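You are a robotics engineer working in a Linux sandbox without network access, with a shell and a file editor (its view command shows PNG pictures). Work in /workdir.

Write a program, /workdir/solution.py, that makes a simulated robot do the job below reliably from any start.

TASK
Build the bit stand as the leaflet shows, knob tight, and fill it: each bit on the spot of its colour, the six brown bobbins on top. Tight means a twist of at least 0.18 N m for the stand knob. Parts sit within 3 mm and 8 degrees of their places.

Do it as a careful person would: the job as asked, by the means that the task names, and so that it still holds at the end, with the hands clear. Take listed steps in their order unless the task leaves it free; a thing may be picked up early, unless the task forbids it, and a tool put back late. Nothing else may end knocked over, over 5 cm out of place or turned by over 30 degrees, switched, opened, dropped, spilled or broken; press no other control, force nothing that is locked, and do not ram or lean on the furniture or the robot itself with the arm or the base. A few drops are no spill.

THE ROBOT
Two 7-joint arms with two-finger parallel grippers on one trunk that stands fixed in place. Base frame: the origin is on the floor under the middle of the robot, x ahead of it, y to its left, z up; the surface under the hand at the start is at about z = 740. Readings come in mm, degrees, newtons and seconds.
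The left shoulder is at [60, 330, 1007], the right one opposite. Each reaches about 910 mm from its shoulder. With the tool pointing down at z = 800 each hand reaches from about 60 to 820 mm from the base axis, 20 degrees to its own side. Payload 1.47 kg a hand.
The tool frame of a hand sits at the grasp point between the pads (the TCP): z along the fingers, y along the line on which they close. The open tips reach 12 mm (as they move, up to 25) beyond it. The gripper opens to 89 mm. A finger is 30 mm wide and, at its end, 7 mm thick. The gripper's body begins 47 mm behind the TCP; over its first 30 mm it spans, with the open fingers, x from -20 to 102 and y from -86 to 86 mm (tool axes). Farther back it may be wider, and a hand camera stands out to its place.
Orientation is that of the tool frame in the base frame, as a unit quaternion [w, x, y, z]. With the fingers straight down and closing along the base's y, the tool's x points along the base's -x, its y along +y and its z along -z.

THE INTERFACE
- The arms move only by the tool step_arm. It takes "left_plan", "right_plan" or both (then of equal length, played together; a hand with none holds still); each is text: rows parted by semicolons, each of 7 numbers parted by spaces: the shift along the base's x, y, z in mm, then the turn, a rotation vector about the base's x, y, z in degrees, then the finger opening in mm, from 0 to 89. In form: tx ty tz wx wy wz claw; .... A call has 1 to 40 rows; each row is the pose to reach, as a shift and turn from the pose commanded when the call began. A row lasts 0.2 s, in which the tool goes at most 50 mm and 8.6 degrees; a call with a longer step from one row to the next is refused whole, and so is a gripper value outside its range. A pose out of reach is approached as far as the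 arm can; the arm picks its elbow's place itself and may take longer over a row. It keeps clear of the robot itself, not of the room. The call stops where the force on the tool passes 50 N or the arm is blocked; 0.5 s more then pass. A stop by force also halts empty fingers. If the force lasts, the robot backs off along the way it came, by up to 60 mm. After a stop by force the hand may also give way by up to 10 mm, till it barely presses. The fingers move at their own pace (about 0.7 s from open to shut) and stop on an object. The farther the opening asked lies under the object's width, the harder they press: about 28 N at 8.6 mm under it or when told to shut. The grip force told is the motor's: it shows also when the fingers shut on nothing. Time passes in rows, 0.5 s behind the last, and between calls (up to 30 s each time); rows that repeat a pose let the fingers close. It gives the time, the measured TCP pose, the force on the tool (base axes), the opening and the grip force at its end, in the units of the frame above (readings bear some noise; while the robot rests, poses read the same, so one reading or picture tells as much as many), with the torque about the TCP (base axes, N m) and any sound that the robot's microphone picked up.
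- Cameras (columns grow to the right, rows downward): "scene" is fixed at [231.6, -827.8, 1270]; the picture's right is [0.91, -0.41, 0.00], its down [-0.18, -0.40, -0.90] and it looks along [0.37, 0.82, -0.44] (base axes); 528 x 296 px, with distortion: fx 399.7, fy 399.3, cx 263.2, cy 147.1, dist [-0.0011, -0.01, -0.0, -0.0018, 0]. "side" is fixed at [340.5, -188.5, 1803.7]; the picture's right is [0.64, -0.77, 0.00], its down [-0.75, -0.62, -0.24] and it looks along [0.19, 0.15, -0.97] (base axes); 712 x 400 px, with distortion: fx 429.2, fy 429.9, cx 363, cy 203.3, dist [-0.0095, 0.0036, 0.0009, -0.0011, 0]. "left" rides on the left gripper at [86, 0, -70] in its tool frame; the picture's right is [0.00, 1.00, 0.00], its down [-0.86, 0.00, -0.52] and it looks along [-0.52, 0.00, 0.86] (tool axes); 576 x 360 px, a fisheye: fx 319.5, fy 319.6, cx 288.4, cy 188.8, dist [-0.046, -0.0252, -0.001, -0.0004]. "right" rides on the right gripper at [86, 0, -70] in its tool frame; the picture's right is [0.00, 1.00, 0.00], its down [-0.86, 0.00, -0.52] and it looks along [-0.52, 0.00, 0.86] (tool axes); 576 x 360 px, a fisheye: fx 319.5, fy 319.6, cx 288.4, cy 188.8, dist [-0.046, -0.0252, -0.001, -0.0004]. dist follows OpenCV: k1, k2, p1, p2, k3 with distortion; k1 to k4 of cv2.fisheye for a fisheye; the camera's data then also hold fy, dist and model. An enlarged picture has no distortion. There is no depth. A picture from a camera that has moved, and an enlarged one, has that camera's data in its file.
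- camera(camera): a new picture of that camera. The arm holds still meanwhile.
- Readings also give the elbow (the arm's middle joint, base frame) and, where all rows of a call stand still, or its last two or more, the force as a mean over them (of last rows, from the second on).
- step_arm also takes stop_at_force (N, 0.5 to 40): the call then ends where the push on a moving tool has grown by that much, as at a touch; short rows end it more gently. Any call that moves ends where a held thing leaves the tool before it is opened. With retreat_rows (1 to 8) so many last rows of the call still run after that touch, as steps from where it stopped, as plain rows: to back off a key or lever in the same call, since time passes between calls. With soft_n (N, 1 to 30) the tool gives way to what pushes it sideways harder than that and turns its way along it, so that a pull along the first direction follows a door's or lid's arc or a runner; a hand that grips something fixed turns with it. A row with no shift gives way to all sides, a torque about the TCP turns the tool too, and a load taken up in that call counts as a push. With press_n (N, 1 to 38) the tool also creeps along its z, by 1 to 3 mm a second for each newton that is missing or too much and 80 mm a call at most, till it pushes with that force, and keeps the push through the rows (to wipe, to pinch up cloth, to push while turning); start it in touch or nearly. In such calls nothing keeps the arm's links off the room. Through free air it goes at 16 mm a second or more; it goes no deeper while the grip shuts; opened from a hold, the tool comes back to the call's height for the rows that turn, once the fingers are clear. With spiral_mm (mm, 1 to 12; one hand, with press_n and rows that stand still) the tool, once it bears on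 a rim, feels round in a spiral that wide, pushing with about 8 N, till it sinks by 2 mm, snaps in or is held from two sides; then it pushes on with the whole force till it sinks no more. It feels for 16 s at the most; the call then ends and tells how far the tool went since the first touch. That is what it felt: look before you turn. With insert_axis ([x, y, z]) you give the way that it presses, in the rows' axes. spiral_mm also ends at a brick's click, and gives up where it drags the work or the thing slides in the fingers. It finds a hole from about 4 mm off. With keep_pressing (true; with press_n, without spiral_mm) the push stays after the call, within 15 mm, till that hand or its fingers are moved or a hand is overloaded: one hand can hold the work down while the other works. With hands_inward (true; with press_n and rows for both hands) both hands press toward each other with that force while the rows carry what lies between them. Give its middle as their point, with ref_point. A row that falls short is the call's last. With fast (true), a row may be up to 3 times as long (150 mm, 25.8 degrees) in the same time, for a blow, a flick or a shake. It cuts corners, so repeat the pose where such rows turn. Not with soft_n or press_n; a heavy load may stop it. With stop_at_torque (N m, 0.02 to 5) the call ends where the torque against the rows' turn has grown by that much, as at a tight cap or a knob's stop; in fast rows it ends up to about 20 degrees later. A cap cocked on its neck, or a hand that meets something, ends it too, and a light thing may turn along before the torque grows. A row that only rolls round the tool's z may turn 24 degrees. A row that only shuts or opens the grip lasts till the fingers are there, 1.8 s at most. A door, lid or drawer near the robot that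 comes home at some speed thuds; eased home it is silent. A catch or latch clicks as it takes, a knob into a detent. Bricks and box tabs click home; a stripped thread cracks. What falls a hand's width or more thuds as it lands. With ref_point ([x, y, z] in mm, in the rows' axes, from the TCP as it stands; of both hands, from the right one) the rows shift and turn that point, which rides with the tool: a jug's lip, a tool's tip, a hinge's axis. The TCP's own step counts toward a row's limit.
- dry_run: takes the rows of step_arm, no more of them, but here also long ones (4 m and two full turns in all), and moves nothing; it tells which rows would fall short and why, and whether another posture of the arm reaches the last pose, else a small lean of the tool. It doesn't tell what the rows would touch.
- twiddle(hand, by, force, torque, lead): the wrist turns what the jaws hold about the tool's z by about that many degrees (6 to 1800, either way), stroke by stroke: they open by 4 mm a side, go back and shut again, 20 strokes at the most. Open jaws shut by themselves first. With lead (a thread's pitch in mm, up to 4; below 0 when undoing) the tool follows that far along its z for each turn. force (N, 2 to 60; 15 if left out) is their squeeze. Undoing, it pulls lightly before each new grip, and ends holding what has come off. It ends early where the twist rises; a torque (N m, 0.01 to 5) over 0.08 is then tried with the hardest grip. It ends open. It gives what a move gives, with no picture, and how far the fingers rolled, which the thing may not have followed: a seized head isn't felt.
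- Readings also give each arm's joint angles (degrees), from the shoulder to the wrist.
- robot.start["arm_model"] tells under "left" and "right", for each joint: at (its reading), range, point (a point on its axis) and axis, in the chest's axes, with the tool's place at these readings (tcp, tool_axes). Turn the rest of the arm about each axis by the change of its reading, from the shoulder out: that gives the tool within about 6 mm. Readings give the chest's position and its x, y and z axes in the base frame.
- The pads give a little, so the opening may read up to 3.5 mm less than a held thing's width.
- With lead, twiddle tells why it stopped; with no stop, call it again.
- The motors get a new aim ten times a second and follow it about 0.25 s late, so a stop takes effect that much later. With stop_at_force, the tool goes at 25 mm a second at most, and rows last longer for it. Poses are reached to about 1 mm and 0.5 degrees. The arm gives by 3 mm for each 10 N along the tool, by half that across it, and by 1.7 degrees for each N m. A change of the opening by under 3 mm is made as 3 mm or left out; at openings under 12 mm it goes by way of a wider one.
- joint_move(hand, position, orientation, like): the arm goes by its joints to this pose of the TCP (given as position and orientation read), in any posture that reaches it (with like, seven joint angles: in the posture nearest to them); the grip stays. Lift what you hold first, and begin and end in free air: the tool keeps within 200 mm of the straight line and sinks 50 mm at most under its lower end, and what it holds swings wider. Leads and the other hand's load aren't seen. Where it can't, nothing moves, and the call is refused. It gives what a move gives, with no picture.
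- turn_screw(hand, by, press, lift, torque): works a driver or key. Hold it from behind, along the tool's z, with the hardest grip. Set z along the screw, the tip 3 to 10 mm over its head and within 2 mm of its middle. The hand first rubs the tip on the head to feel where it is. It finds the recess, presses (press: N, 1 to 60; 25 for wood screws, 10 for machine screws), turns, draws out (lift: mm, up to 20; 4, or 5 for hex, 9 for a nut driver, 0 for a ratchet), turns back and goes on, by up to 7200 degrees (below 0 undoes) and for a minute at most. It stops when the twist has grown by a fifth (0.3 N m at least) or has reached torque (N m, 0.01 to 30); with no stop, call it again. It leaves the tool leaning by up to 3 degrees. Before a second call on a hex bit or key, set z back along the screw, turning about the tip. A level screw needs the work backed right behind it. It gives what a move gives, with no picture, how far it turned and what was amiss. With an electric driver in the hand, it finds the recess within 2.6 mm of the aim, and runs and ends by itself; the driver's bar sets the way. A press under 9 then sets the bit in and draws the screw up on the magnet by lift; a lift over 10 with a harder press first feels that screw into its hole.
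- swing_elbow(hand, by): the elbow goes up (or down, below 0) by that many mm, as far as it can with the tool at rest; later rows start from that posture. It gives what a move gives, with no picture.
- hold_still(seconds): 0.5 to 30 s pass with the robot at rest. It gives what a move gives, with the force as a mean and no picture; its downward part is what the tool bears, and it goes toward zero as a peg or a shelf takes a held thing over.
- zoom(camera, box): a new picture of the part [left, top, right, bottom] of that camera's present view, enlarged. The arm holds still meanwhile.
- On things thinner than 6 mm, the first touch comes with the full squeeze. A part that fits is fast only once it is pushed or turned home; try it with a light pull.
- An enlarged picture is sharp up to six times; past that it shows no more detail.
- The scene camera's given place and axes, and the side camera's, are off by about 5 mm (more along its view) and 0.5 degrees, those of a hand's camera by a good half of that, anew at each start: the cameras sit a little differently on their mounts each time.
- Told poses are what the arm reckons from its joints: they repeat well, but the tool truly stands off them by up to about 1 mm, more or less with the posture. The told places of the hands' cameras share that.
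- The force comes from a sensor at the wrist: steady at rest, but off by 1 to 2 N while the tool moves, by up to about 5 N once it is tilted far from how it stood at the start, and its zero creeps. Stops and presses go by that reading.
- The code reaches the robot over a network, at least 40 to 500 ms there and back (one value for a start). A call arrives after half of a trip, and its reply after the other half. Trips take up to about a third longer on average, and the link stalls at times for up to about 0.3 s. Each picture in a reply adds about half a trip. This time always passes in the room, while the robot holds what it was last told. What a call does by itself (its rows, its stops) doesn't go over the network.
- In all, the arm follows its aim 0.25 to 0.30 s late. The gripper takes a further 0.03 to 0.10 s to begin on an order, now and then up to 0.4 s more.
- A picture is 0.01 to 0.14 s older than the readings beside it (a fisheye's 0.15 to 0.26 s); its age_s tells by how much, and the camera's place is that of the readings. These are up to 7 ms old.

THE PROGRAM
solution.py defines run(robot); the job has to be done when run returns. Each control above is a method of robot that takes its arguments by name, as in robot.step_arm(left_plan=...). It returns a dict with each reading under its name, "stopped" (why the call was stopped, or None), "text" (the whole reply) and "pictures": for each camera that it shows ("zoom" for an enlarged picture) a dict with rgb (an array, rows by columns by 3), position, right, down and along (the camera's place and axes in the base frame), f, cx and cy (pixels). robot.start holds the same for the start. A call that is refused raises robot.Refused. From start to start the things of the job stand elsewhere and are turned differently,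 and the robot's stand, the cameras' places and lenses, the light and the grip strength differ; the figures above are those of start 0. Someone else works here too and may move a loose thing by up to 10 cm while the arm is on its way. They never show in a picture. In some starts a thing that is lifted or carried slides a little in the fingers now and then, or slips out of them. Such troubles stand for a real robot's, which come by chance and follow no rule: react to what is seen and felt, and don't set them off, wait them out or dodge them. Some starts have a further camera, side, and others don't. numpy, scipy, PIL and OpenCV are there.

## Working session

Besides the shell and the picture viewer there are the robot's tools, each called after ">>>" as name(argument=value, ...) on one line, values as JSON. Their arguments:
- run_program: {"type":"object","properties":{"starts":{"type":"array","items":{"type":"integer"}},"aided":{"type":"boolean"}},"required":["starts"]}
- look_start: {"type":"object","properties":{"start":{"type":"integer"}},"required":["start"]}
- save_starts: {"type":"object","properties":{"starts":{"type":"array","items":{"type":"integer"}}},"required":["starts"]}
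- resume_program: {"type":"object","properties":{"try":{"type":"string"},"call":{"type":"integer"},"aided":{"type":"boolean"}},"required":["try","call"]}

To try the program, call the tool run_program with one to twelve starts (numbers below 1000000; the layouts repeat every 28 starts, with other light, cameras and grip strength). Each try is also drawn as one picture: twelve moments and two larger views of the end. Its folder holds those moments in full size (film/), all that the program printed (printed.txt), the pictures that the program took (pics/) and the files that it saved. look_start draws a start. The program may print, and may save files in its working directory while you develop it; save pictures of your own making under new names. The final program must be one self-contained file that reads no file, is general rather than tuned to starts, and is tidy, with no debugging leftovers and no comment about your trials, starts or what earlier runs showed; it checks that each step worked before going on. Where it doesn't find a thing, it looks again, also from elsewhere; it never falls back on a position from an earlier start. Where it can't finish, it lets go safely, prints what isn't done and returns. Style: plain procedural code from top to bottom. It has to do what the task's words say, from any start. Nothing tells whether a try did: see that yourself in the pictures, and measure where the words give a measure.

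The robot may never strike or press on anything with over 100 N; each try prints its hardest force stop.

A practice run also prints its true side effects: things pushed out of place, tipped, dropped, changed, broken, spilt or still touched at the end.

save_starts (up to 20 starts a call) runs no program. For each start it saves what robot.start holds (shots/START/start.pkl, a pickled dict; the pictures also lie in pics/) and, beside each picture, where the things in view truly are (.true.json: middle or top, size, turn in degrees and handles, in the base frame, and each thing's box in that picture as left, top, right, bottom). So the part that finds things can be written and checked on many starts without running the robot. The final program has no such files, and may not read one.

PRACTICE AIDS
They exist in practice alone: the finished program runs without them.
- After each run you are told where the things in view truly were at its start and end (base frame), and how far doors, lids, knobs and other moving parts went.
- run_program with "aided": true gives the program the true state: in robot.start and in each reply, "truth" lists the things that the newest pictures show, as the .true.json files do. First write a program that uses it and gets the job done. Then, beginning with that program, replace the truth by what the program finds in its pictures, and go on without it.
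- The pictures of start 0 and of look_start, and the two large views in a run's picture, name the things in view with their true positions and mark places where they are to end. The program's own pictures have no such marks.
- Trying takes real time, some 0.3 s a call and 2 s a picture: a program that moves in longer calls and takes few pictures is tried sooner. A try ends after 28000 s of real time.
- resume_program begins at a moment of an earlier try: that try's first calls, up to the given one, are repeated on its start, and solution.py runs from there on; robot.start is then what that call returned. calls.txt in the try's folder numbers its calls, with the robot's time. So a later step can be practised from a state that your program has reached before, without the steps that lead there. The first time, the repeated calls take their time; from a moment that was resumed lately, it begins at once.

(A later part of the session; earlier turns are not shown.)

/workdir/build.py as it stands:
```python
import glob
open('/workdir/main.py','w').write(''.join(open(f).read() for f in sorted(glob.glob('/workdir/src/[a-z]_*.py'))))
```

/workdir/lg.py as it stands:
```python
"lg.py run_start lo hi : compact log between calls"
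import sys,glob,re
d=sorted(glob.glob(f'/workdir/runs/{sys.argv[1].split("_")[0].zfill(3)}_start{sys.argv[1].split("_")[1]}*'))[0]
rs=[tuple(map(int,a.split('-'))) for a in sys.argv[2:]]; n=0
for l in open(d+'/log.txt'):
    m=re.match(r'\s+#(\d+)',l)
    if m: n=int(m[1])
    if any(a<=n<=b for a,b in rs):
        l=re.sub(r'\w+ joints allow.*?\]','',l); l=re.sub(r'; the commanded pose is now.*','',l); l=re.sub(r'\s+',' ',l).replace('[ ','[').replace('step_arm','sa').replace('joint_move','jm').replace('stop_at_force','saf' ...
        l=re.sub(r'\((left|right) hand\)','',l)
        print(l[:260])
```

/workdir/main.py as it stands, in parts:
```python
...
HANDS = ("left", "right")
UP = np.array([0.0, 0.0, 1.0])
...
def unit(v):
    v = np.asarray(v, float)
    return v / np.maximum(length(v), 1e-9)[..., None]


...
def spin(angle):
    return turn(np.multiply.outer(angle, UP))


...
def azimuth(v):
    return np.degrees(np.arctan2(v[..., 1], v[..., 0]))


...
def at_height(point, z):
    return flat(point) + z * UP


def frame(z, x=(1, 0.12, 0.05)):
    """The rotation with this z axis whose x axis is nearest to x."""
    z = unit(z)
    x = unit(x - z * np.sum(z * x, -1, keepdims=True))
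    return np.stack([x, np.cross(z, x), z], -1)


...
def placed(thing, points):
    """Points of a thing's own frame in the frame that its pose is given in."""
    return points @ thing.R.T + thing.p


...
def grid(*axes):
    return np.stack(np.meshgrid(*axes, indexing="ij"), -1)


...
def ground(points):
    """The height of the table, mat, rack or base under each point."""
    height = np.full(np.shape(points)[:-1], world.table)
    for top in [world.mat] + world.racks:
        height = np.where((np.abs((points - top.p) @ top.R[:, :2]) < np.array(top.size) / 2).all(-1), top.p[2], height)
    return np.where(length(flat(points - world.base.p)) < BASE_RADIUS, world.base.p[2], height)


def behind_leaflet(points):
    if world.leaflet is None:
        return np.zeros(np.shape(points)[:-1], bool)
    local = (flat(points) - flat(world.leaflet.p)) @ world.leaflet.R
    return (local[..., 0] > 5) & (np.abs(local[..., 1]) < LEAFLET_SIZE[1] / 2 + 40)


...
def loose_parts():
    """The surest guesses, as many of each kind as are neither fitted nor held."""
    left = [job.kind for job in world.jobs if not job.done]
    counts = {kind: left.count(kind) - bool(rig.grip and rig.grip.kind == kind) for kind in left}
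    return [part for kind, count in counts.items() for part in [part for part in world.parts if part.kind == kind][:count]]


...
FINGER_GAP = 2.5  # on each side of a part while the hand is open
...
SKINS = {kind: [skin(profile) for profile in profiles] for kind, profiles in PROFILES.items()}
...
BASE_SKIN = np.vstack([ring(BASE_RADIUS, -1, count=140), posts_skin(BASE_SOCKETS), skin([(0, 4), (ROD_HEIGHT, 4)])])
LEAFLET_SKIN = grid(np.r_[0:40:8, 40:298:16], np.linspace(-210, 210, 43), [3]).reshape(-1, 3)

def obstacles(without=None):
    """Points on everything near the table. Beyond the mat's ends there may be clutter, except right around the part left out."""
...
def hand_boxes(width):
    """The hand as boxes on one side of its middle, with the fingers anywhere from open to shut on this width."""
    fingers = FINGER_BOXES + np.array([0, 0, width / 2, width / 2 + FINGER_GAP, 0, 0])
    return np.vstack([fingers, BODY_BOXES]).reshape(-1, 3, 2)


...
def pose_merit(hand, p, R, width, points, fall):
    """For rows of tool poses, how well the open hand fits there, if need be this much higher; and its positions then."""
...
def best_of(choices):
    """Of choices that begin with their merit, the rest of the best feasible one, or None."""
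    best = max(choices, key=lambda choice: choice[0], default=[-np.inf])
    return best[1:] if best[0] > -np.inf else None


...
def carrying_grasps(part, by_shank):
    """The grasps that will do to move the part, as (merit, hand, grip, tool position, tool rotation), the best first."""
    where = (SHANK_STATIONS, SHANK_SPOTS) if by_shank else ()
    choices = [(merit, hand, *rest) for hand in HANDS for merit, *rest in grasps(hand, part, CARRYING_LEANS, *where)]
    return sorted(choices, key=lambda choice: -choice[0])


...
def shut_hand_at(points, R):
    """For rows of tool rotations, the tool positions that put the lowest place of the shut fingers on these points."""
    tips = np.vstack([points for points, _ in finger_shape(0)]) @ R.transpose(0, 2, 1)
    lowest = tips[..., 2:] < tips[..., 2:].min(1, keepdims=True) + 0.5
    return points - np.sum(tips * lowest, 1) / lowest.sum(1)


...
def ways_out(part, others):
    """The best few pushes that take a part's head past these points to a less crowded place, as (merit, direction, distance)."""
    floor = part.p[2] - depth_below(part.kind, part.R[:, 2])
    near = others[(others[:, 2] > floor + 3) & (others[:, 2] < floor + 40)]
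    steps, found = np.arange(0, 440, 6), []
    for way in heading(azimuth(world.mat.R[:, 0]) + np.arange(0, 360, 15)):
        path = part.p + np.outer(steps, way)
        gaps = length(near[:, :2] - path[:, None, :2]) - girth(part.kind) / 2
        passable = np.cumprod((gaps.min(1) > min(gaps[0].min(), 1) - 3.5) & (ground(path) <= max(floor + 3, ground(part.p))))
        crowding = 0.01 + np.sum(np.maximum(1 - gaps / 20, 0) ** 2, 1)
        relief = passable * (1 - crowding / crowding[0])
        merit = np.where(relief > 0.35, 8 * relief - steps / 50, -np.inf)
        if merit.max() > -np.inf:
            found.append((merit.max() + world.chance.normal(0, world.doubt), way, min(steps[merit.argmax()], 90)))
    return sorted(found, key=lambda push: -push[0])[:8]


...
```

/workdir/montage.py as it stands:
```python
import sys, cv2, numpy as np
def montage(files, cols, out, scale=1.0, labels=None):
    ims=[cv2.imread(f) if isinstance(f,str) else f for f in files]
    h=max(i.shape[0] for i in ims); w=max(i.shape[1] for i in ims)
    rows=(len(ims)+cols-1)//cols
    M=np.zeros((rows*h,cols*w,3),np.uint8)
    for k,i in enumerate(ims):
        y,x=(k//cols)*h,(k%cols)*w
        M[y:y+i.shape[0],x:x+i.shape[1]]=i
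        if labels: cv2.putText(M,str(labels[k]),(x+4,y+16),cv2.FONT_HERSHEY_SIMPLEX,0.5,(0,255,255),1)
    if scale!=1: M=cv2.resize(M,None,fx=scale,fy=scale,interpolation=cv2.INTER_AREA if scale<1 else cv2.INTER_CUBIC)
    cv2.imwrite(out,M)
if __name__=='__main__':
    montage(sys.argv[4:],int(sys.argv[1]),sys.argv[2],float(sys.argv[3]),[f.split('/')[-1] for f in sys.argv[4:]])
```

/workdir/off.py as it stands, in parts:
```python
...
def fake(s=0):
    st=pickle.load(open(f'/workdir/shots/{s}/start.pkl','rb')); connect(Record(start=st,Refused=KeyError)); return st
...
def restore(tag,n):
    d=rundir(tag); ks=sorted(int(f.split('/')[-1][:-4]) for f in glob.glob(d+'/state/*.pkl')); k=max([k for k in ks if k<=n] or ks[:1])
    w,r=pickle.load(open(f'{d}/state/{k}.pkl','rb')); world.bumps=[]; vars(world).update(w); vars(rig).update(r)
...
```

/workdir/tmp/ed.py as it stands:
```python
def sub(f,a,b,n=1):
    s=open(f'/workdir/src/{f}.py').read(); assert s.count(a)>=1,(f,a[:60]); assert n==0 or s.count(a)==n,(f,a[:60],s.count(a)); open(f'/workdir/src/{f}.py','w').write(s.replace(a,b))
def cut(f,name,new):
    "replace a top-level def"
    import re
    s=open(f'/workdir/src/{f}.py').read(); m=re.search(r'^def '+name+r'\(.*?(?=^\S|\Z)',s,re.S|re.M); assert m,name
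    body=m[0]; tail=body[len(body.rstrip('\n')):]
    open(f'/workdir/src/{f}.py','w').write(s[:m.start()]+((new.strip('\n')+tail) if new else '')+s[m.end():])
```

```bash
cd /workdir; cat trial.py off.py t53.py tmp/ed.py
```

```text
"dev wrapper around main: logs, keeps annotated pictures and a pickle of state per call"
import sys; sys.path.insert(0,'/workdir')
from dev import *
import dev, main as M, copy
import json
OPT=json.load(open('/workdir/opt.json'))
MAIN=[None]
def nice(x):
    if isinstance(x,M.Record): return '<'+' '.join(f'{k}={nice(v) if k!="R" else nice(v[:,2])}' for k,v in vars(x).items() if k in('kind','p','R','score','lean','station','hand'))+'>'
    if isinstance(x,(list,tuple)): return '['+', '.join(nice(v) for v in x[:8])+']'
    if isinstance(x,float): return '%.2f'%x
    if isinstance(x,np.ndarray) and x.shape==(3,3): return 'z'+str(x[:,2])
    return str(x)
def hook(robot):
    depth=[0]; pend=[]
    def flush():
        while pend:
            v,name=pend.pop(0); keep(name,v.dbg); del v.dbg
    look0=M.look
    def look(hand,target,span,**k):
        v=look0(hand,target,span,**k); v.n=robot.n; v.box=[rgb_of(v)]; v.name=f'{robot.n:04d}_{sys._getframe(1).f_code.co_name}'; save(v); return v
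    def save(v):
        os.makedirs('dbg',exist_ok=True); cv2.imwrite(f'dbg/{v.name}.jpg',v.box[0],[cv2.IMWRITE_JPEG_QUALITY,85])
    M.look=look
    fit0=M.fit
    def fit(views,shape,p,R,ways,screens=(),scales=(1,.3,.1)):
        r=fit0(views,shape,p,R,ways,screens,scales); who=sys._getframe(1).f_code.co_name
        if who=='refit': who=sys._getframe(2).f_code.co_name
        if who not in('detect','find_tier','<genexpr>','seen_in_seat','find_slab','find_leaflet'):
            print(f'      fit {who} n{[v.n for v in views][-3:]} d{r[0]-p} t{M.turn_between(R,r[1])} s{r[2]:.2f}')
            v=views[-1]; v.k=getattr(v,'k',0)+1; draw(v,shape,r[0],r[1],v.box[0],[(0,255,0),(0,0,255),(255,255,0),(255,0,255)][(v.k-1)%4],screens); save(v)
        return r
    M.fit=fit
    def wrap(name,after=None):
        f=getattr(M,name)
        def g(*a,**k):
            t=time.time(); r=f(*a,**k); 
            if after: after(r,a,time.time()-t)
            return r
        setattr(M,name,g)
    def stock(r,a,t):
        print(f'   stock {t:.1f}s',' '.join(f'{p.kind}{p.score*100:.0f}@{p.p[0]:.0f},{p.p[1]:.0f},{p.p[2]:.0f}/{p.R[2,2]:.1f}' for p in r if p.score>.55))
        for v in a[0]:
            for p in r:
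                if p.score>.55: draw(v,M.SHAPES[p.kind],p.p,p.R,v.box[0])
            save(v)
    wrap('take_stock',stock)
    wrap('plan_fitting',lambda r,a,t:print(f'   plan_fitting {t:.1f}s',nice(a[0]),nice(r)))
    wrap('plan_shifting',lambda r,a,t:print(f'   plan_shifting {t:.1f}s',nice(r)))
    wrap('seen_in_seat',lambda r,a,t:print('      seat',a[1].kind,r and (r.p-a[1].p,round(r.score,2))) or r and [ (draw(v,M.SHAPES[r.kind],r.p,r.R,v.box[0]),save(v)) for v in a[0]])
    wrap('check_grip',lambda r,a,t:print('      grip',nice(M.rig.grip)))
    wrap('calibrate_on_base',lambda r,a,t:print('   cal',a[0],M.rig.offset[a[0]],M.rig.wood[a[0]],r))
    f0=M.feel_down
    def feel_down(*a,**k):
        r=f0(*a,**k); L=sys._getframe(1).f_locals
        if 'mouth' in L: print('      sunk',L['mouth']-M.held_tip())
        return r
    M.feel_down=feel_down
    w0=M.work_on
    def work_on(job):
        print(f'=== {job.name} call {robot.n} t{M.rig.readings["t"]:.0f} real {time.time()-T0:.0f} cpu {time.process_time():.0f}')
        os.makedirs('state',exist_ok=True); pickle.dump((vars(M.world),{k:v for k,v in vars(M.rig).items() if k in('offset','wood','claw','grip','busy')}),open(f'state/{robot.n}.pkl','wb'))
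        try: return w0(job)
        except M.Setback: raise
        except Exception: print('BUG',traceback.format_exc()); raise
    M.work_on=work_on
    wrap('beside_socket',lambda r,a,t:print('      beside',r))
    s0=M.sight_tip
    def sight_tip(views):
        b=M.lower_end(M.rig.grip); s0(views); print('      tip',M.lower_end(M.rig.grip)-b)
    M.sight_tip=sight_tip
    r0=M.review
    def review():
        print(f'=== review call {robot.n}'); r0()
    M.review=review
    wrap('unseat_for',lambda r,a,t:print(f'   unseat_for {t:.1f}s',r))
    wrap('plan_shove',lambda r,a,t:print(f'   plan_shove {t:.1f}s',nice(r)))
    drops=OPT.get('drops',{}).get(str(start_no()),[]); i0=M.insert_bit
    def insert_bit(job,R):
        k=sum(j.done for j in M.world.jobs)
        if k in drops:
            drops.remove(k); hand=M.rig.grip.hand; m=M.mouth_of(M.seat_of(job))
            M.travel(hand,*M.upright_at(m+M.SIGHTING*M.UP+.35*M.flat(M.world.base.p-m),R))
            print('TEST DROP'); M.set_claw(hand,M.rig.grip.width+12); M.set_claw(hand,0)
        return i0(job,R)
    M.insert_bit=insert_bit
    l0=M.let_go; count=[0]
    def let_go():
        count[0]+=1; l0()
        if count[0]>=OPT.get('setbacks',12): raise Cut('too many setbacks')
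    M.let_go=let_go
    robot.deadline=T0+OPT.get('real',3000)
def resume(robot,tag,n):
    import off
    now=robot.start; robot.n=n; c0=M.connect
    def connect(r):
        r.start=pickle.load(open(f'/workdir/shots/{tag.split("_")[1]}/start.pkl','rb')); c0(r); M.rig.readings.update(now)
    M.connect=connect; M.get_bearings=lambda: off.restore(tag,n)
def run(robot):
    global T0; T0=time.time()
    robot=begin(robot); hook(robot)
    if OPT.get('resume'): resume(robot,*OPT['resume'])
    try: (MAIN[0] or M.run)(robot)
    except (Exception,Cut): print(traceback.format_exc())
    print(f'END calls {robot.n} real {time.time()-T0:.0f} cpu {time.process_time():.0f}')
"offline helpers"
import pickle,numpy as np,cv2,time
import main as M
from main import *
from montage import montage
np.set_printoptions(precision=2,suppress=True,linewidth=200)
def fake(s=0):
    st=pickle.load(open(f'/workdir/shots/{s}/start.pkl','rb')); connect(Record(start=st,Refused=KeyError)); return st
def rgb_of(view,g=0.7): return np.clip((np.clip(np.exp(view.image)-12,0,255)[...,::-1]/255.)**g*255,0,255).astype(np.uint8).copy()
def draw(view,shape,p,R,im=None,col=(0,255,0),screens=()):
    if im is None: im=rgb_of(view)
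    X,N=outline(view,shape,p,R,screens)
    for u,v in project(view,X): cv2.circle(im,(int(round(u)),int(round(v))),0,col,-1)
    return im

import glob,json,re
from PIL import Image
def rundir(tag): return sorted(glob.glob(f'/workdir/runs/{tag.split("_")[0].zfill(3)}_start{tag.split("_")[1]}*'))[0]
def restore(tag,n):
    d=rundir(tag); ks=sorted(int(f.split('/')[-1][:-4]) for f in glob.glob(d+'/state/*.pkl')); k=max([k for k in ks if k<=n] or ks[:1])
    w,r=pickle.load(open(f'{d}/state/{k}.pkl','rb')); world.bumps=[]; vars(world).update(w); vars(rig).update(r)
def picture(tag,n,hand,width):
    zs=[int(l.split()[0]) for l in open(rundir(tag)+'/calls.txt') if l.split()[-1]=='zoom']; fs=sorted(glob.glob(rundir(tag)+'/pics/*_zoom.json'),key=lambda f:int(f.split('/')[-1].split('_')[0]))
    f=fs[zs.index(n-(tag[:2]=='12')*sum(int(k)<n for k in re.findall(r'#(\d+) \w+ REFUSED',open(rundir(tag)+'/log.txt').read())))][:-5]; pic=json.load(open(f+'.json')); pic['rgb']=np.array(Image.open(f+'.png').convert('RGB'))
    rig.readings[hand+'_grip_width']=width; v=view_of(pic,hand); v.n=n; return v
def nums(s): return np.array(s.split(),float)
def sheet(ims,W=320,labels=None,out='/workdir/tmp/m.png'):
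    ims=[cv2.resize(im,None,fx=W/max(im.shape[:2]),fy=W/max(im.shape[:2]),interpolation=cv2.INTER_AREA) for im in ims]; montage(ims,min(len(ims),1280//W),out,1,labels)
from off import *
fake(14); restore('24_14',272)
print('mat',world.mat.p,azimuth(world.mat.R[:,0]),'table',world.table,'leaflet',world.leaflet.p,world.leaflet.R)
part=[p for p in loose_parts() if p.kind=='orange'][0]; part.p=np.array([787.33,109.39,746.79]); part.R=frame([.07,-1,-.03])
others=obstacles(without=part)
for w in ways_out(part,others): print(w)
own, head = placed(part, np.vstack(SKINS[part.kind])), placed(part, SKINS[part.kind][-1])
low, high = head[:, 2].min() + 2.5, head[:, 2].max() - 2.5
lean, sideways, roll, aside = grid([-15, 0, 20], [-40, -25, 0, 25, 40], [0, 90, 180, 270], [-5, 0, 5]).reshape(-1, 4).T
gain,way,distance=ways_out(part,others)[1]
axes = np.array([way, np.cross(UP, way)])
R = frame(np.tan(np.radians([lean, sideways])).T @ axes - UP, way) @ spin(roll)
behind = part.p + np.c_[((head - part.p) @ way).min() - 4 - np.where(roll % 180, 12, 18), aside] @ axes
p = shut_hand_at(at_height(behind, low), R)
pts=np.vstack([others,own])
for hand in ['left']:
    merit,raised=pose_merit(hand,p,R,0,pts,high-low)
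    rm=reach_merit(hand,raised,R); am=air_merit(raised,R,0,pts); am2=air_merit(raised,R,0,own); am3=air_merit(raised,R,0,placed(world.leaflet,LEAFLET_SKIN))
    for i in np.flatnonzero(rm>=0): print(lean[i],sideways[i],roll[i],aside[i],'lift %.1f'%(raised-p)[i,2],'air %.1f own %.1f leaf %.1f'%(am[i],am2[i],am3[i]),'%.1f'%merit[i])
def sub(f,a,b,n=1):
    s=open(f'/workdir/src/{f}.py').read(); assert s.count(a)>=1,(f,a[:60]); assert n==0 or s.count(a)==n,(f,a[:60],s.count(a)); open(f'/workdir/src/{f}.py','w').write(s.replace(a,b))
def cut(f,name,new):
    "replace a top-level def"
    import re
    s=open(f'/workdir/src/{f}.py').read(); m=re.search(r'^def '+name+r'\(.*?(?=^\S|\Z)',s,re.S|re.M); assert m,name
    body=m[0]; tail=body[len(body.rstrip('\n')):]
    open(f'/workdir/src/{f}.py','w').write(s[:m.start()]+((new.strip('\n')+tail) if new else '')+s[m.end():])
```

```bash
cd /workdir; python t53.py 2>&1 | head -70; python lg.py 24_14 255-330 | cut -c1-220 | head -70
```

```text
mat [620.08 -39.87 749.17] 0.0842878731483738 table 740.1694588873913 leaflet [796.74 -66.56 740.17] [[ 0.34 -0.02 -0.94]
 [ 0.01  1.   -0.02]
 [ 0.94  0.    0.34]]
(np.float64(7.140638896258384), array([1., 0., 0.]), np.int64(42))
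(np.float64(5.38271630631581), array([-0.,  1.,  0.]), np.int64(60))
(np.float64(2.9865940385167473), array([-0.71, -0.71,  0.  ]), np.int64(12))
(np.float64(2.9716440360195917), array([-0.5 , -0.87,  0.  ]), np.int64(18))
(np.float64(2.894222660165145), array([-0.71,  0.71,  0.  ]), np.int64(12))
(np.float64(2.8099027916903405), array([-0.5 ,  0.87,  0.  ]), np.int64(18))
(np.float64(2.7702649486029145), array([-0.26,  0.97,  0.  ]), np.int64(36))
(np.float64(2.636798303800577), array([-0.26, -0.97,  0.  ]), np.int64(30))
-15 -40 0 -5 lift 0.7 air -inf own 3.0 leaf -inf -inf
-15 -40 0 0 lift 5.1 air -inf own 3.0 leaf -inf -inf
-15 -40 0 5 lift 7.6 air -inf own 3.0 leaf 2.3 -inf
-15 -40 90 -5 lift 0.0 air -inf own 3.0 leaf -inf -inf
-15 -40 90 0 lift 0.0 air -inf own 3.0 leaf -inf -inf
-15 -40 90 5 lift 0.0 air -inf own 3.0 leaf -inf -inf
-15 -40 180 -5 lift 0.7 air -inf own 3.0 leaf -inf -inf
-15 -40 180 0 lift 5.1 air -inf own 3.0 leaf -inf -inf
-15 -40 180 5 lift 7.6 air -inf own 3.0 leaf 2.3 -inf
-15 -40 270 -5 lift 18.8 air -inf own 3.0 leaf -inf -inf
-15 -40 270 0 lift 18.8 air -inf own 3.0 leaf -inf -inf
-15 -40 270 5 lift 18.8 air -inf own 3.0 leaf -inf -inf
-15 -25 0 -5 lift 0.2 air -inf own 3.0 leaf -inf -inf
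-15 -25 0 0 lift 0.9 air -inf own 3.0 leaf -inf -inf
-15 -25 0 5 lift 4.3 air 1.0 own 3.0 leaf 1.0 1.6
-15 -25 90 -5 lift 0.0 air -inf own 3.0 leaf -inf -inf
-15 -25 90 0 lift 0.0 air -inf own 2.9 leaf -inf -inf
-15 -25 90 5 lift 0.0 air -inf own 2.9 leaf -inf -inf
-15 -25 180 -5 lift 0.2 air -inf own 3.0 leaf -inf -inf
-15 -25 180 0 lift 0.9 air -inf own 3.0 leaf -inf -inf
-15 -25 180 5 lift 4.3 air 1.0 own 3.0 leaf 1.0 1.6
0 -40 0 -5 lift 0.7 air -inf own 3.0 leaf -inf -inf
0 -40 0 0 lift 0.7 air -inf own 3.0 leaf -inf -inf
0 -40 0 5 lift 8.1 air 1.2 own 3.0 leaf 2.5 -0.1
0 -40 90 -5 lift 0.0 air -inf own 2.6 leaf -inf -inf
0 -40 90 0 lift 0.0 air -inf own 2.1 leaf -inf -inf
0 -40 90 5 lift 0.0 air -inf own 2.3 leaf -inf -inf
0 -40 180 -5 lift 0.7 air -inf own 3.0 leaf -inf -inf
0 -40 180 0 lift 0.7 air -inf own 3.0 leaf -inf -inf
0 -40 180 5 lift 8.1 air 1.2 own 3.0 leaf 2.5 -0.1
0 -40 270 -5 lift 15.8 air -inf own 3.0 leaf -inf -inf
0 -40 270 0 lift 15.8 air -inf own 3.0 leaf -inf -inf
0 -40 270 5 lift 15.8 air -inf own 3.0 leaf -inf -inf
0 -25 0 -5 lift 0.3 air -inf own 3.0 leaf -inf -inf
0 -25 0 0 lift 0.3 air -inf own 3.0 leaf -inf -inf
0 -25 0 5 lift 5.0 air -inf own 3.0 leaf -inf -inf
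0 -25 90 -5 lift 0.0 air -inf own 2.7 leaf -inf -inf
0 -25 90 0 lift 0.0 air -inf own 2.2 leaf -inf -inf
0 -25 90 5 lift 0.0 air -inf own 2.2 leaf -inf -inf
0 -25 180 -5 lift 0.3 air -inf own 3.0 leaf -inf -inf
0 -25 180 0 lift 0.3 air -inf own 3.0 leaf -inf -inf
0 -25 180 5 lift 5.0 air -inf own 3.0 leaf -inf -inf
0 -25 270 -5 lift 0.0 air -inf own 2.7 leaf -inf -inf
0 -25 270 0 lift 0.0 air -inf own 2.2 leaf -inf -inf
0 -25 270 5 lift 0.0 air -inf own 2.2 leaf -inf -inf
20 -40 0 -5 lift 0.7 air -inf own -inf leaf -inf -inf
20 -40 0 0 lift 7.4 air -inf own 2.4 leaf -inf -inf
20 -40 0 5 lift 7.4 air 2.3 own 3.0 leaf 2.3 1.4
20 -40 90 -5 lift 0.0 air -inf own -inf leaf -inf -inf
20 -40 90 0 lift 0.0 air -inf own -inf leaf -inf -inf
20 -40 90 5 lift 0.0 air -inf own 1.9 leaf -inf -inf
20 -40 180 -5 lift 0.7 air -inf own -inf leaf -inf -inf
20 -40 180 0 lift 7.4 air -inf own 2.4 leaf -inf -inf
20 -40 180 5 lift 7.4 air 2.3 own 3.0 leaf 2.3 1.8
20 -40 270 -5 lift 16.4 air -inf own 3.0 leaf -inf -inf
20 -40 270 0 lift 16.4 air -inf own 3.0 leaf -inf -inf
20 -40 270 5 lift 16.4 air -inf own 3.0 leaf -inf -inf
20 -25 0 -5 lift 0.2 air -inf own -inf leaf -inf -inf
20 -25 0 0 lift 0.2 air -inf own -inf leaf -inf -inf
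 #255 jm l t488 p[714. 82.1 974.8] w15.5 g28.4 F[0.3 0. 0.9] M-0.06 J[10 30 7 83 25 47 -59] 
 #256 sa l6 {'saf': 5} t496 p[713.4 82.5 793.6] w15.5 g27.7 F[0.2 0.1 1.2] M-0.06 J[8 45 12 90 30 26 -71] 
 #257 sa l9 {'saf': 2} t498 p[713.6 82.8 779.7] w15.5 g27.9 F[0.6 -0.1 1.5] M-0.05 J[7 47 13 90 30 25 -72] STOP row 9 : touch; the commanded pose now lies on the row's line, as far along as the tool got 
 #258 sa l3 t500 p[713.5 82.7 779.7] w20.5 g0.1 F[0.4 -0.1 1. ] M-0.06 J[7 47 13 90 30 25 -72] 
 #259 sa l6 t502 p[712.8 83.6 973.7] w20.5 g0.1 F[0.4 0. 0.6] M-0.06 J[8 30 9 84 23 46 -58] 
=== orange bit call 259 t502 real 558 cpu 46 
 #260 sa l3 t503 p[713.4 82.6 974.8] w88.9 g0.0 F[0.3 0. 0.9] M-0.04 J[8 30 9 84 23 46 -58] 
 #261 jm l t506 p[715.8 78.8 980.6] w88.9 g0.0 F[0.3 -0.3 1.3] M0.0 J[28 24 -6 96 -24 26 21] 
 #264 jm l t509 p[744.1 170.7 980.3] w88.9 g0.1 F[0.5 0.3 1.1] M-0.07 J[5 25 7 96 23 26 -21] 
 stock 2.1s orange82@786,99,747/0.0 pink75@716,78,758/0.2 
 plan_fitting 0.5s <kind=orange p=[785.67 99.08 746.72] R=[0.28 -0.96 0.01] score=0.82> [[right, left], None] 
 plan_shifting 0.7s None 
 plan_shove 0.7s [left, [775.7 68.54 774.05], z[0.4 0.31 -0.86], [-0.11 74. 0. ]] 
 #267 sa l3 t517 p[744.1 170.5 980.4] w0.0 g22.0 F[0.4 0. 1.2] M-0.06 J[5 25 7 96 23 26 -20] 
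 #268 jm l t521 p[752.7 80.6 974.9] w0.0 g22.4 F[0.4 -0.2 1.1] M0.03 J[32 48 -8 53 -24 67 128] 
 #269 sa l6 {'saf': 5} t530 p[775.2 69.1 774.3] w0.0 g22.0 F[0.4 -0.4 1.4] M0.04 J[31 68 -10 50 -24 52 136] 
 #270 sa l19 {'saf': 4} t532 p[775.6 100.1 774.1] w0.0 g22.1 F[0.3 -0.3 2. ] M0.04 J[30 63 -11 59 -24 47 135] STOP row 10 : touch; the commanded pose now lies on the row's line, as far along as the tool got 
 #271 sa l1 t533 p[775.8 96.7 774.3] w0.0 g22.3 F[0.4 -0.1 1.2] M0.02 J[30 64 -11 58 -24 47 135] 
 #272 sa l6 t535 p[763.2 102.9 975.3] w0.0 g22.8 F[0.4 -0.4 1.7] M0.04 J[31 48 -11 54 -21 65 125] 
=== orange bit call 272 t535 real 591 cpu 50 
 #273 sa l3 t537 p[763.1 103.1 974.8] w88.9 g0.1 F[0.4 -0.3 1. ] M0.03 J[31 48 -11 54 -21 65 125] 
 #274 jm l t540 p[716.8 101.7 980.2] w88.9 g0.1 F[0.4 0. 1.3] M-0.02 J[26 23 -6 98 -25 26 22] 
 #277 jm l t544 p[742.8 194.9 979.9] w88.9 g0.0 F[-0.1 0.2 1.1] M-0.02 J[3 24 7 98 24 26 -22] 
 stock 2.0s orange80@787,109,747/-0.0 
 plan_fitting 0.5s <kind=orange p=[787.33 109.39 746.79] R=[0.07 -1. -0.03] score=0.80> [[right, left], None] 
 plan_shifting 0.5s None 
 plan_shove 1.1s [left, [770.64 79.87 774.97], z[0.62 0.27 -0.74], [-0.1 68. 0. ]] 
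 #280 sa l3 t552 p[742.8 194.9 980. ] w0.0 g22.6 F[0. 0.1 1.1] M-0.03 J[3 24 7 98 24 26 -22] 
 #281 jm l t554 p[771.1 79. 975.9] w0.0 g22.7 F[0.3 -0.2 1.2] M0.03 J[34 40 -11 72 -36 45 -36] 
 #282 sa l6 {'saf': 5} t562 p[770.2 80.6 774.4] w0.0 g22.6 F[0.5 -0.1 1. ] M0.02 J[36 58 -17 75 -44 28 -19] 
 #283 sa l17 {'saf': 4} t566 p[770.3 121.3 775. ] w0.0 g22.9 F[0.1 -0.4 1.7] M0.03 J[34 55 -18 81 -46 23 -18] STOP row 13 : touch; the commanded pose now lies on the row's line, as far along as the tool got 
 #284 sa l1 t567 p[769.7 119.2 774.7] w0.0 g22.4 F[0.2 0.5 2.6] M0.05 J[34 55 -19 81 -46 23 -18] 
 #285 sa l6 t569 p[770.2 118.7 974.6] w0.0 g22.6 F[0.3 -0.1 1.4] M0.02 J[30 36 -11 79 -38 41 -37] 
=== orange bit call 285 t569 real 622 cpu 54 
 #286 sa l3 t571 p[769.8 118.9 975. ] w88.9 g0.1 F[0.5 -0.2 1.1] M0.04 J[30 36 -11 79 -38 41 -37] 
 #287 jm l t573 p[721.3 120.1 980.7] w88.9 g0.1 F[0.6 -0.1 1.2] M-0.01 J[25 23 -7 98 -25 26 22] 
 #290 jm l t576 p[744.4 214.7 980.2] w88.9 g0.1 F[0.2 0.3 1.3] M-0.05 J[1 23 8 99 24 26 -22] 
 stock 1.8s orange77@788,112,747/-0.2 
 plan_fitting 0.4s <kind=orange p=[788.22 112.07 747.28] R=[0.01 -0.98 -0.17] score=0.77> [[right, left], None] 
 plan_shifting 0.6s None 
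 plan_shove 1.2s [left, [771.53 82.58 774.97], z[0.62 0.27 -0.74], [-0.09 62. 0. ]] 
 #293 sa l3 t584 p[744.3 214.2 979.9] w0.0 g22.8 F[0.2 0.1 1.2] M-0.04 J[1 23 8 99 24 26 -22] 
 #294 jm l t586 p[771.3 82.6 974.7] w0.0 g22.3 F[0.5 -0.3 1. ] M0.04 J[32 40 -10 73 -37 44 -36] 
 #295 sa l6 {'saf': 5} t595 p[771.3 82. 775.2] w0.0 g21.9 F[0.4 -0.2 1.3] M0.03 J[35 58 -16 75 -45 28 -19] 
 #296 sa l16 {'saf': 4} t599 p[771.6 145.1 775.3] w0.0 g22.7 F[0.3 -0.4 1.1] M0.05 J[32 54 -19 84 -48 21 -18] 
 #297 sa l1 t600 p[771.9 141.9 775.1] w0.0 g22.7 F[0.4 -0.2 1.1] M0.03 J[32 54 -18 83 -48 21 -18] 
 #298 sa l6 t602 p[771.5 142.2 973.4] w0.0 g22.4 F[0.7 -0.2 1.2] M0.05 J[28 34 -10 82 -39 38 -38] 
=== orange bit call 298 t602 real 654 cpu 58 
 #299 sa l3 t604 p[771.7 141.5 975.2] w88.9 g0.1 F[0.4 -0.3 1.1] M0.04 J[28 34 -10 82 -39 38 -38] 
 #300 jm l t606 p[724. 142.1 980.5] w88.9 g0.0 F[0.2 -0.2 1.1] M0.01 J[23 22 -6 100 -25 26 22] 
 #303 jm l t610 p[744.3 236.8 980.7] w88.9 g0.0 F[0.3 -0.1 1.1] M-0.04 J[0 22 7 100 25 26 -22] 
 stock 1.5s orange80@789,113,747/-0.0 
 #306 jm l t615 p[723.6 132.4 980. ] w88.9 g0.0 F[0.4 -0.1 1.3] M0.0 J[24 23 -6 99 -24 26 21] 
 #309 jm l t618 p[744.6 227.3 980.5] w88.9 g0.0 F[0.5 -0.2 1.2] M-0.04 J[1 23 6 99 24 26 -22] 
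 stock 2.3s yellow83@687,283,760/0.0 black80@651,120,761/-0.3 pink79@716,78,757/0.0 red78@698,220,760/-0.1 orange77@788,113,748/-0.2 
 #312 jm l t625 p[723.3 92.2 980.5] w88.9 g0.2 F[0.5 -0.1 1. ] M0.01 J[27 25 -6 96 -24 26 21] 
 #315 jm l t629 p[749.2 184.6 980.3] w88.9 g0.1 F[0.3 0. 1.3] M-0.03 J[4 25 7 96 23 27 -21] 
 stock 1.9s orange78@788,114,747/-0.1 pink65@716,78,759/-0.4 
 plan_fitting 0.4s <kind=orange p=[788.19 113.56 747.01] R=[-0.11 -0.99 -0.09] score=0.78> [[right, left], None] 
 plan_shifting 0.5s None 
 plan_shove 1.0s [left, [771.5 84.08 774.97], z[0.62 0.27 -0.74], [-0.09 62. 0. ]] 
 #318 sa l3 t637 p[748.8 183.8 980.4] w0.0 g23.1 F[0.3 -0.2 1.1] M-0.02 J[4 25 7 96 23 27 -20] 
 #319 jm l t639 p[771.8 83. 975.5] w0.0 g23.0 F[0.3 -0.8 1.3] M0.07 J[33 40 -11 73 -36 44 -37] 
 #320 sa l6 {'saf': 5} t648 p[771.4 85.3 774.5] w0.0 g22.5 F[0.3 -0.4 1.4] M0.05 J[35 58 -17 75 -44 27 -19] 
 #321 sa l16 {'saf': 4} t652 p[771.1 145.6 775.2] w0.0 g23.1 F[0.2 -0.4 1.4] M0.05 J[33 54 -20 84 -47 20 -18] 
 #322 sa l1 t653 p[771.3 142.4 775.2] w0.0 g22.6 F[0.3 -0.4 1.3] M0.06 J[33 54 -20 83 -47 21 -18] 
 #323 sa l6 t655 p[771. 142.7 974.9] w0.0 g22.2 F[0.3 -0.6 1.2] M0.07 J[29 34 -11 82 -38 38 -38] 
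=== orange bit call 323 t655 real 706 cpu 66 
 #324 sa l3 t657 p[771.1 142.5 974.8] w88.9 g0.0 F[0.4 -0.6 1.3] M0.07 J[29 34 -11 82 -38 38 -38] 
 #325 jm l t659 p[724.9 142.5 981.1] w88.9 g0.1 F[0.5 -0.5 1.4] M0.05 J[23 22 -7 99 -25 26 22] 
```

```bash
cd /workdir/tmp; cat > e70.py <<'EOF'
from ed import *
sub('g_plan',"np.linspace(-210, 210, 43), [3])","np.linspace(-210, 210, 61), [1])")
sub('g_plan',"""        passable = np.cumprod((gaps.min(1) > min(gaps[0].min(), 1) - 3.5) & (ground(path) <= max(floor + 3, ground(part.p))))
""","""        level = (ground(path) <= max(floor + 3, ground(part.p))) & ~behind_leaflet(path)
        passable = np.cumprod((gaps.min(1) > min(gaps[0].min(), 1) - 3.5) & level)
""")
cut('g_plan','plan_shove','''
def bite(p, R, point, way):
    """For rows of tool poses, how far above their ends the shut fingers meet this point when they move along the way."""
    local = (point - np.outer(np.arange(70), way) - p[:, None]) @ R
    abreast = (np.abs(local[..., :2]) < [15, 7]).all(2)
    return np.where(abreast.any(1), 25 - local[range(len(p)), abreast.argmax(1), 2], -np.inf)


def plan_shove(part):
    """A stroke of the shut fingers that frees a hemmed-in part, as (hand, start, rotation, stroke)."""
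    others, own, head = obstacles(without=part), placed(part, np.vstack(SKINS[part.kind])), placed(part, SKINS[part.kind][-1])
    low, high = head[:, 2].min() + 2, head[:, 2].max() - 2.5
    lean, sideways, roll, aside = grid([-15, 0, 20], [-40, -25, 0, 25, 40], range(0, 360, 90), range(-9, 10, 3)).reshape(-1, 4).T
    choices = []
    for gain, way, distance in ways_out(part, others):
        axes = np.array([way, np.cross(UP, way)])
        R = frame(np.tan(np.radians([lean, sideways])).T @ axes - UP, way) @ spin(roll)
        behind = part.p + np.c_[((head - part.p) @ way).min() - 4 - np.where(roll % 180, 12, 18), aside] @ axes
        p, stroke = shut_hand_at(at_height(behind, low), R), (distance + 8) * way
        for hand in HANDS:
            merit, raised = pose_merit(hand, p, R, 0, np.vstack([others, own]), high - low)
            depth = bite(raised, R, part.p, way)
            merit = np.where(depth > part.p[2] - high, merit + np.minimum(depth, 5) - 4 - np.abs(aside) / 9, -np.inf)
            for share in np.linspace(0, 1, 2 + distance // 30)[1:]:
                rows = np.flatnonzero(merit > -np.inf)
                if len(rows):
                    on_the_way = pose_merit(hand, raised[rows] + share * stroke, R[rows], 0, others, 0.5)[0]
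                    merit[rows] += np.minimum(on_the_way - 4, 0) / (1 + distance // 30)
            merit -= roll % 180 == 0
            choices.append((merit.max() + gain, hand, raised[merit.argmax()], R[merit.argmax()], stroke))
    return best_of(choices)
''')
EOF
python e70.py; cd ..; python build.py; cat > t65.py <<'EOF'
from off import *
fake(14); restore('24_14',272)
part=[p for p in loose_parts() if p.kind=='orange'][0]
for p,ax in (([785.67,99.08,746.72],[.28,-.96,.01]),([787.33,109.39,746.79],[.07,-1,-.03]),([787.33,170.39,746.79],[.07,-1,-.03]),([783,190.39,746.79],[.0,-1,-.03]),([787.33,-60,746.79],[.0,1,-.03]),([787.33,-60,746.79],[.0,-1,-.03]),([783,-60,746.79],[.0,-1,-.03]),([790,-60,746.79],[.0,-1,-.03])):
    part.p=np.array(p,float); part.R=frame(ax); t=time.time()
    print(p,ax,'grasps',len(carrying_grasps(part,False)),len(carrying_grasps(part,True)), [(round(g,1),int(azimuth(w)),int(d)) for g,w,d in ways_out(part,obstacles(part))])
    r=plan_shove(part)
    if r: print('   ',r[0],r[1],r[2][:,2],r[2][:,0],r[3],'bite',bite(r[1][None],r[2][None],part.p,unit(r[3])),'%.1fs'%(time.time()-t))
    else: print('   none')
EOF
python t65.py
```

```text
[785.67, 99.08, 746.72] [0.28, -0.96, 0.01] grasps 0 0 [(np.float64(4.7), 90, 66), (np.float64(2.7), -179, 6), (np.float64(2.6), -119, 12), (np.float64(2.6), -104, 30), (np.float64(-1.4), -89, 90)]
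    left [777.93  55.82 773.83] [ 0.41 -0.24 -0.88] [ 0.1   0.97 -0.21] [-0.11 74.    0.  ] bite [-0.13] 1.6s
[787.33, 109.39, 746.79] [0.07, -1, -0.03] grasps 0 0 [(np.float64(5.5), 90, 60), (np.float64(3.6), -134, 12), (np.float64(3.5), -119, 18), (np.float64(3.5), 135, 12), (np.float64(3.4), 120, 18), (np.float64(3.2), -104, 30), (np.float64(3.1), -179, 6), (np.float64(3.1), -164, 6)]
    left [776.59  65.89 773.83] [ 0.41 -0.24 -0.88] [ 0.1   0.97 -0.21] [-0.1 68.   0. ] bite [-1.48] 2.0s
[787.33, 170.39, 746.79] [0.07, -1, -0.03] grasps 0 0 [(np.float64(7.6), 0, 12), (np.float64(7.6), 15, 12), (np.float64(7.6), 30, 18), (np.float64(7.6), 45, 18), (np.float64(7.4), 60, 24), (np.float64(7.2), -14, 12), (np.float64(6.9), 75, 48), (np.float64(5.4), -29, 12)]
    left [764.13 156.42 777.91] [ 0.46 -0.45 -0.77] [ 0.54 -0.54  0.64] [18.36 18.41  0.  ] bite [-3.06] 1.4s
[783, 190.39, 746.79] [0.0, -1, -0.03] grasps 0 0 [(np.float64(7.6), 0, 18), (np.float64(7.6), -14, 18), (np.float64(7.6), 15, 18), (np.float64(7.5), -29, 18), (np.float64(7.5), 30, 18), (np.float64(7.5), -44, 24), (np.float64(7.5), 45, 24), (np.float64(7.2), 60, 36)]
    left [758.62 190.62 777.91] [ 0.17 -0.62 -0.77] [ 0.2  -0.74  0.64] [25.1   6.77  0.  ] bite [-3.06] 1.3s
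[787.33, -60, 746.79] [0.0, 1, -0.03] grasps 0 0 [(np.float64(2.5), 120, 18), (np.float64(1.5), 90, 90), (np.float64(1.3), -89, 90)]
    right [779.47 -16.54 773.83] [ 0.41  0.24 -0.88] [ 0.1  -0.97 -0.21] [  0.14 -98.     0.  ] bite [-0.01] 1.3s
[787.33, -60, 746.79] [0.0, -1, -0.03] grasps 0 0 [(np.float64(2.5), 120, 18), (np.float64(1.5), 90, 90), (np.float64(1.3), -89, 90)]
    right [780.5  -96.04 772.55] [ 0.42  0.   -0.91] [-0.  1. -0.] [-0.14 98.    0.  ] bite [-1.26] 1.3s
[783, -60, 746.79] [0.0, -1, -0.03] grasps 0 0 [(np.float64(0.8), -89, 90), (np.float64(-0.2), 90, 90)]
   none
[790, -60, 746.79] [0.0, -1, -0.03] grasps 0 0 [(np.float64(3.6), 120, 18), (np.float64(3.5), 135, 12), (np.float64(3.2), 105, 36), (np.float64(2.8), 150, 12), (np.float64(2.7), 165, 6), (np.float64(2.5), 90, 90), (np.float64(2.3), -89, 90)]
    right [780.17 -96.05 772.55] [ 0.42  0.   -0.91] [-0.  1. -0.] [-0.14 98.    0.  ] bite [-2.52] 2.0s
```

```bash
cd /workdir/tmp; cat > e71.py <<'EOF'
from ed import *
sub('g_plan',"width / 2, width / 2 + FINGER_GAP, 0, 0])","width / 2, width / 2 + FINGER_GAP * (width > 0), 0, 0])")
sub('g_plan',"""    lean, sideways, roll, aside = grid([-15, 0, 20], [-40, -25, 0, 25, 40], range(0, 360, 90), range(-9, 10, 3)).reshape(-1, 4).T
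""","""    styles = grid([-15, 0, 20], [-50, -35, -20, 0, 20, 35, 50], range(0, 360, 90), range(-6, 7, 2))
    lean, sideways, roll, aside = styles.reshape(-1, 4).T
""")
EOF
python e71.py; cd ..; python build.py; python t65.py
```

```text
[785.67, 99.08, 746.72] [0.28, -0.96, 0.01] grasps 0 0 [(np.float64(4.7), 90, 66), (np.float64(2.7), -179, 6), (np.float64(2.6), -119, 12), (np.float64(2.6), -104, 30), (np.float64(-1.4), -89, 90)]
    left [777.27  56.04 772.28] [ 0.33 -0.24 -0.91] [ 0.08  0.97 -0.23] [-0.11 74.    0.  ] bite [0.86] 2.5s
[787.33, 109.39, 746.79] [0.07, -1, -0.03] grasps 0 0 [(np.float64(5.5), 90, 60), (np.float64(3.6), -134, 12), (np.float64(3.5), -119, 18), (np.float64(3.5), 135, 12), (np.float64(3.4), 120, 18), (np.float64(3.2), -104, 30), (np.float64(3.1), -179, 6), (np.float64(3.1), -164, 6)]
    left [781.68  73.33 770.93] [ 0.34  0.   -0.94] [-0.  1.  0.] [-0.1 68.   0. ] bite [0.36] 3.6s
[787.33, 170.39, 746.79] [0.07, -1, -0.03] grasps 0 0 [(np.float64(7.6), 0, 12), (np.float64(7.6), 15, 12), (np.float64(7.6), 30, 18), (np.float64(7.6), 45, 18), (np.float64(7.4), 60, 24), (np.float64(7.2), -14, 12), (np.float64(6.9), 75, 48), (np.float64(5.4), -29, 12)]
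    left [762.28 161.05 779.  ] [ 0.1  -0.59 -0.8 ] [ 0.41 -0.71  0.57] [22.5  13.03  0.  ] bite [-3.2] 4.1s
[783, 190.39, 746.79] [0.0, -1, -0.03] grasps 0 0 [(np.float64(7.6), 0, 18), (np.float64(7.6), -14, 18), (np.float64(7.6), 15, 18), (np.float64(7.5), -29, 18), (np.float64(7.5), 30, 18), (np.float64(7.5), -44, 24), (np.float64(7.5), 45, 24), (np.float64(7.2), 60, 36)]
    left [761.49 179.96 777.95] [ 0.09 -0.33 -0.94] [ 0.24 -0.91  0.34] [25.1   6.77  0.  ] bite [-2.75] 4.0s
[787.33, -60, 746.79] [0.0, 1, -0.03] grasps 0 0 [(np.float64(2.5), 120, 18), (np.float64(1.5), 90, 90), (np.float64(1.3), -89, 90)]
    right [778.8  -16.76 772.28] [ 0.33  0.24 -0.91] [ 0.08 -0.97 -0.23] [  0.14 -98.     0.  ] bite [0.98] 2.1s
[787.33, -60, 746.79] [0.0, -1, -0.03] grasps 0 0 [(np.float64(2.5), 120, 18), (np.float64(1.5), 90, 90), (np.float64(1.3), -89, 90)]
    right [779.68 -96.04 770.93] [ 0.34  0.   -0.94] [-0.  1.  0.] [-0.14 98.    0.  ] bite [-0.32] 2.0s
[783, -60, 746.79] [0.0, -1, -0.03] grasps 0 0 [(np.float64(0.8), -89, 90), (np.float64(-0.2), 90, 90)]
    right [779.35 -96.04 770.93] [ 0.34  0.   -0.94] [-0.  1.  0.] [-0.14 98.    0.  ] bite [1.05] 1.7s
[790, -60, 746.79] [0.0, -1, -0.03] grasps 0 0 [(np.float64(3.6), 120, 18), (np.float64(3.5), 135, 12), (np.float64(3.2), 105, 36), (np.float64(2.8), 150, 12), (np.float64(2.7), 165, 6), (np.float64(2.5), 90, 90), (np.float64(2.3), -89, 90)]
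   none
```

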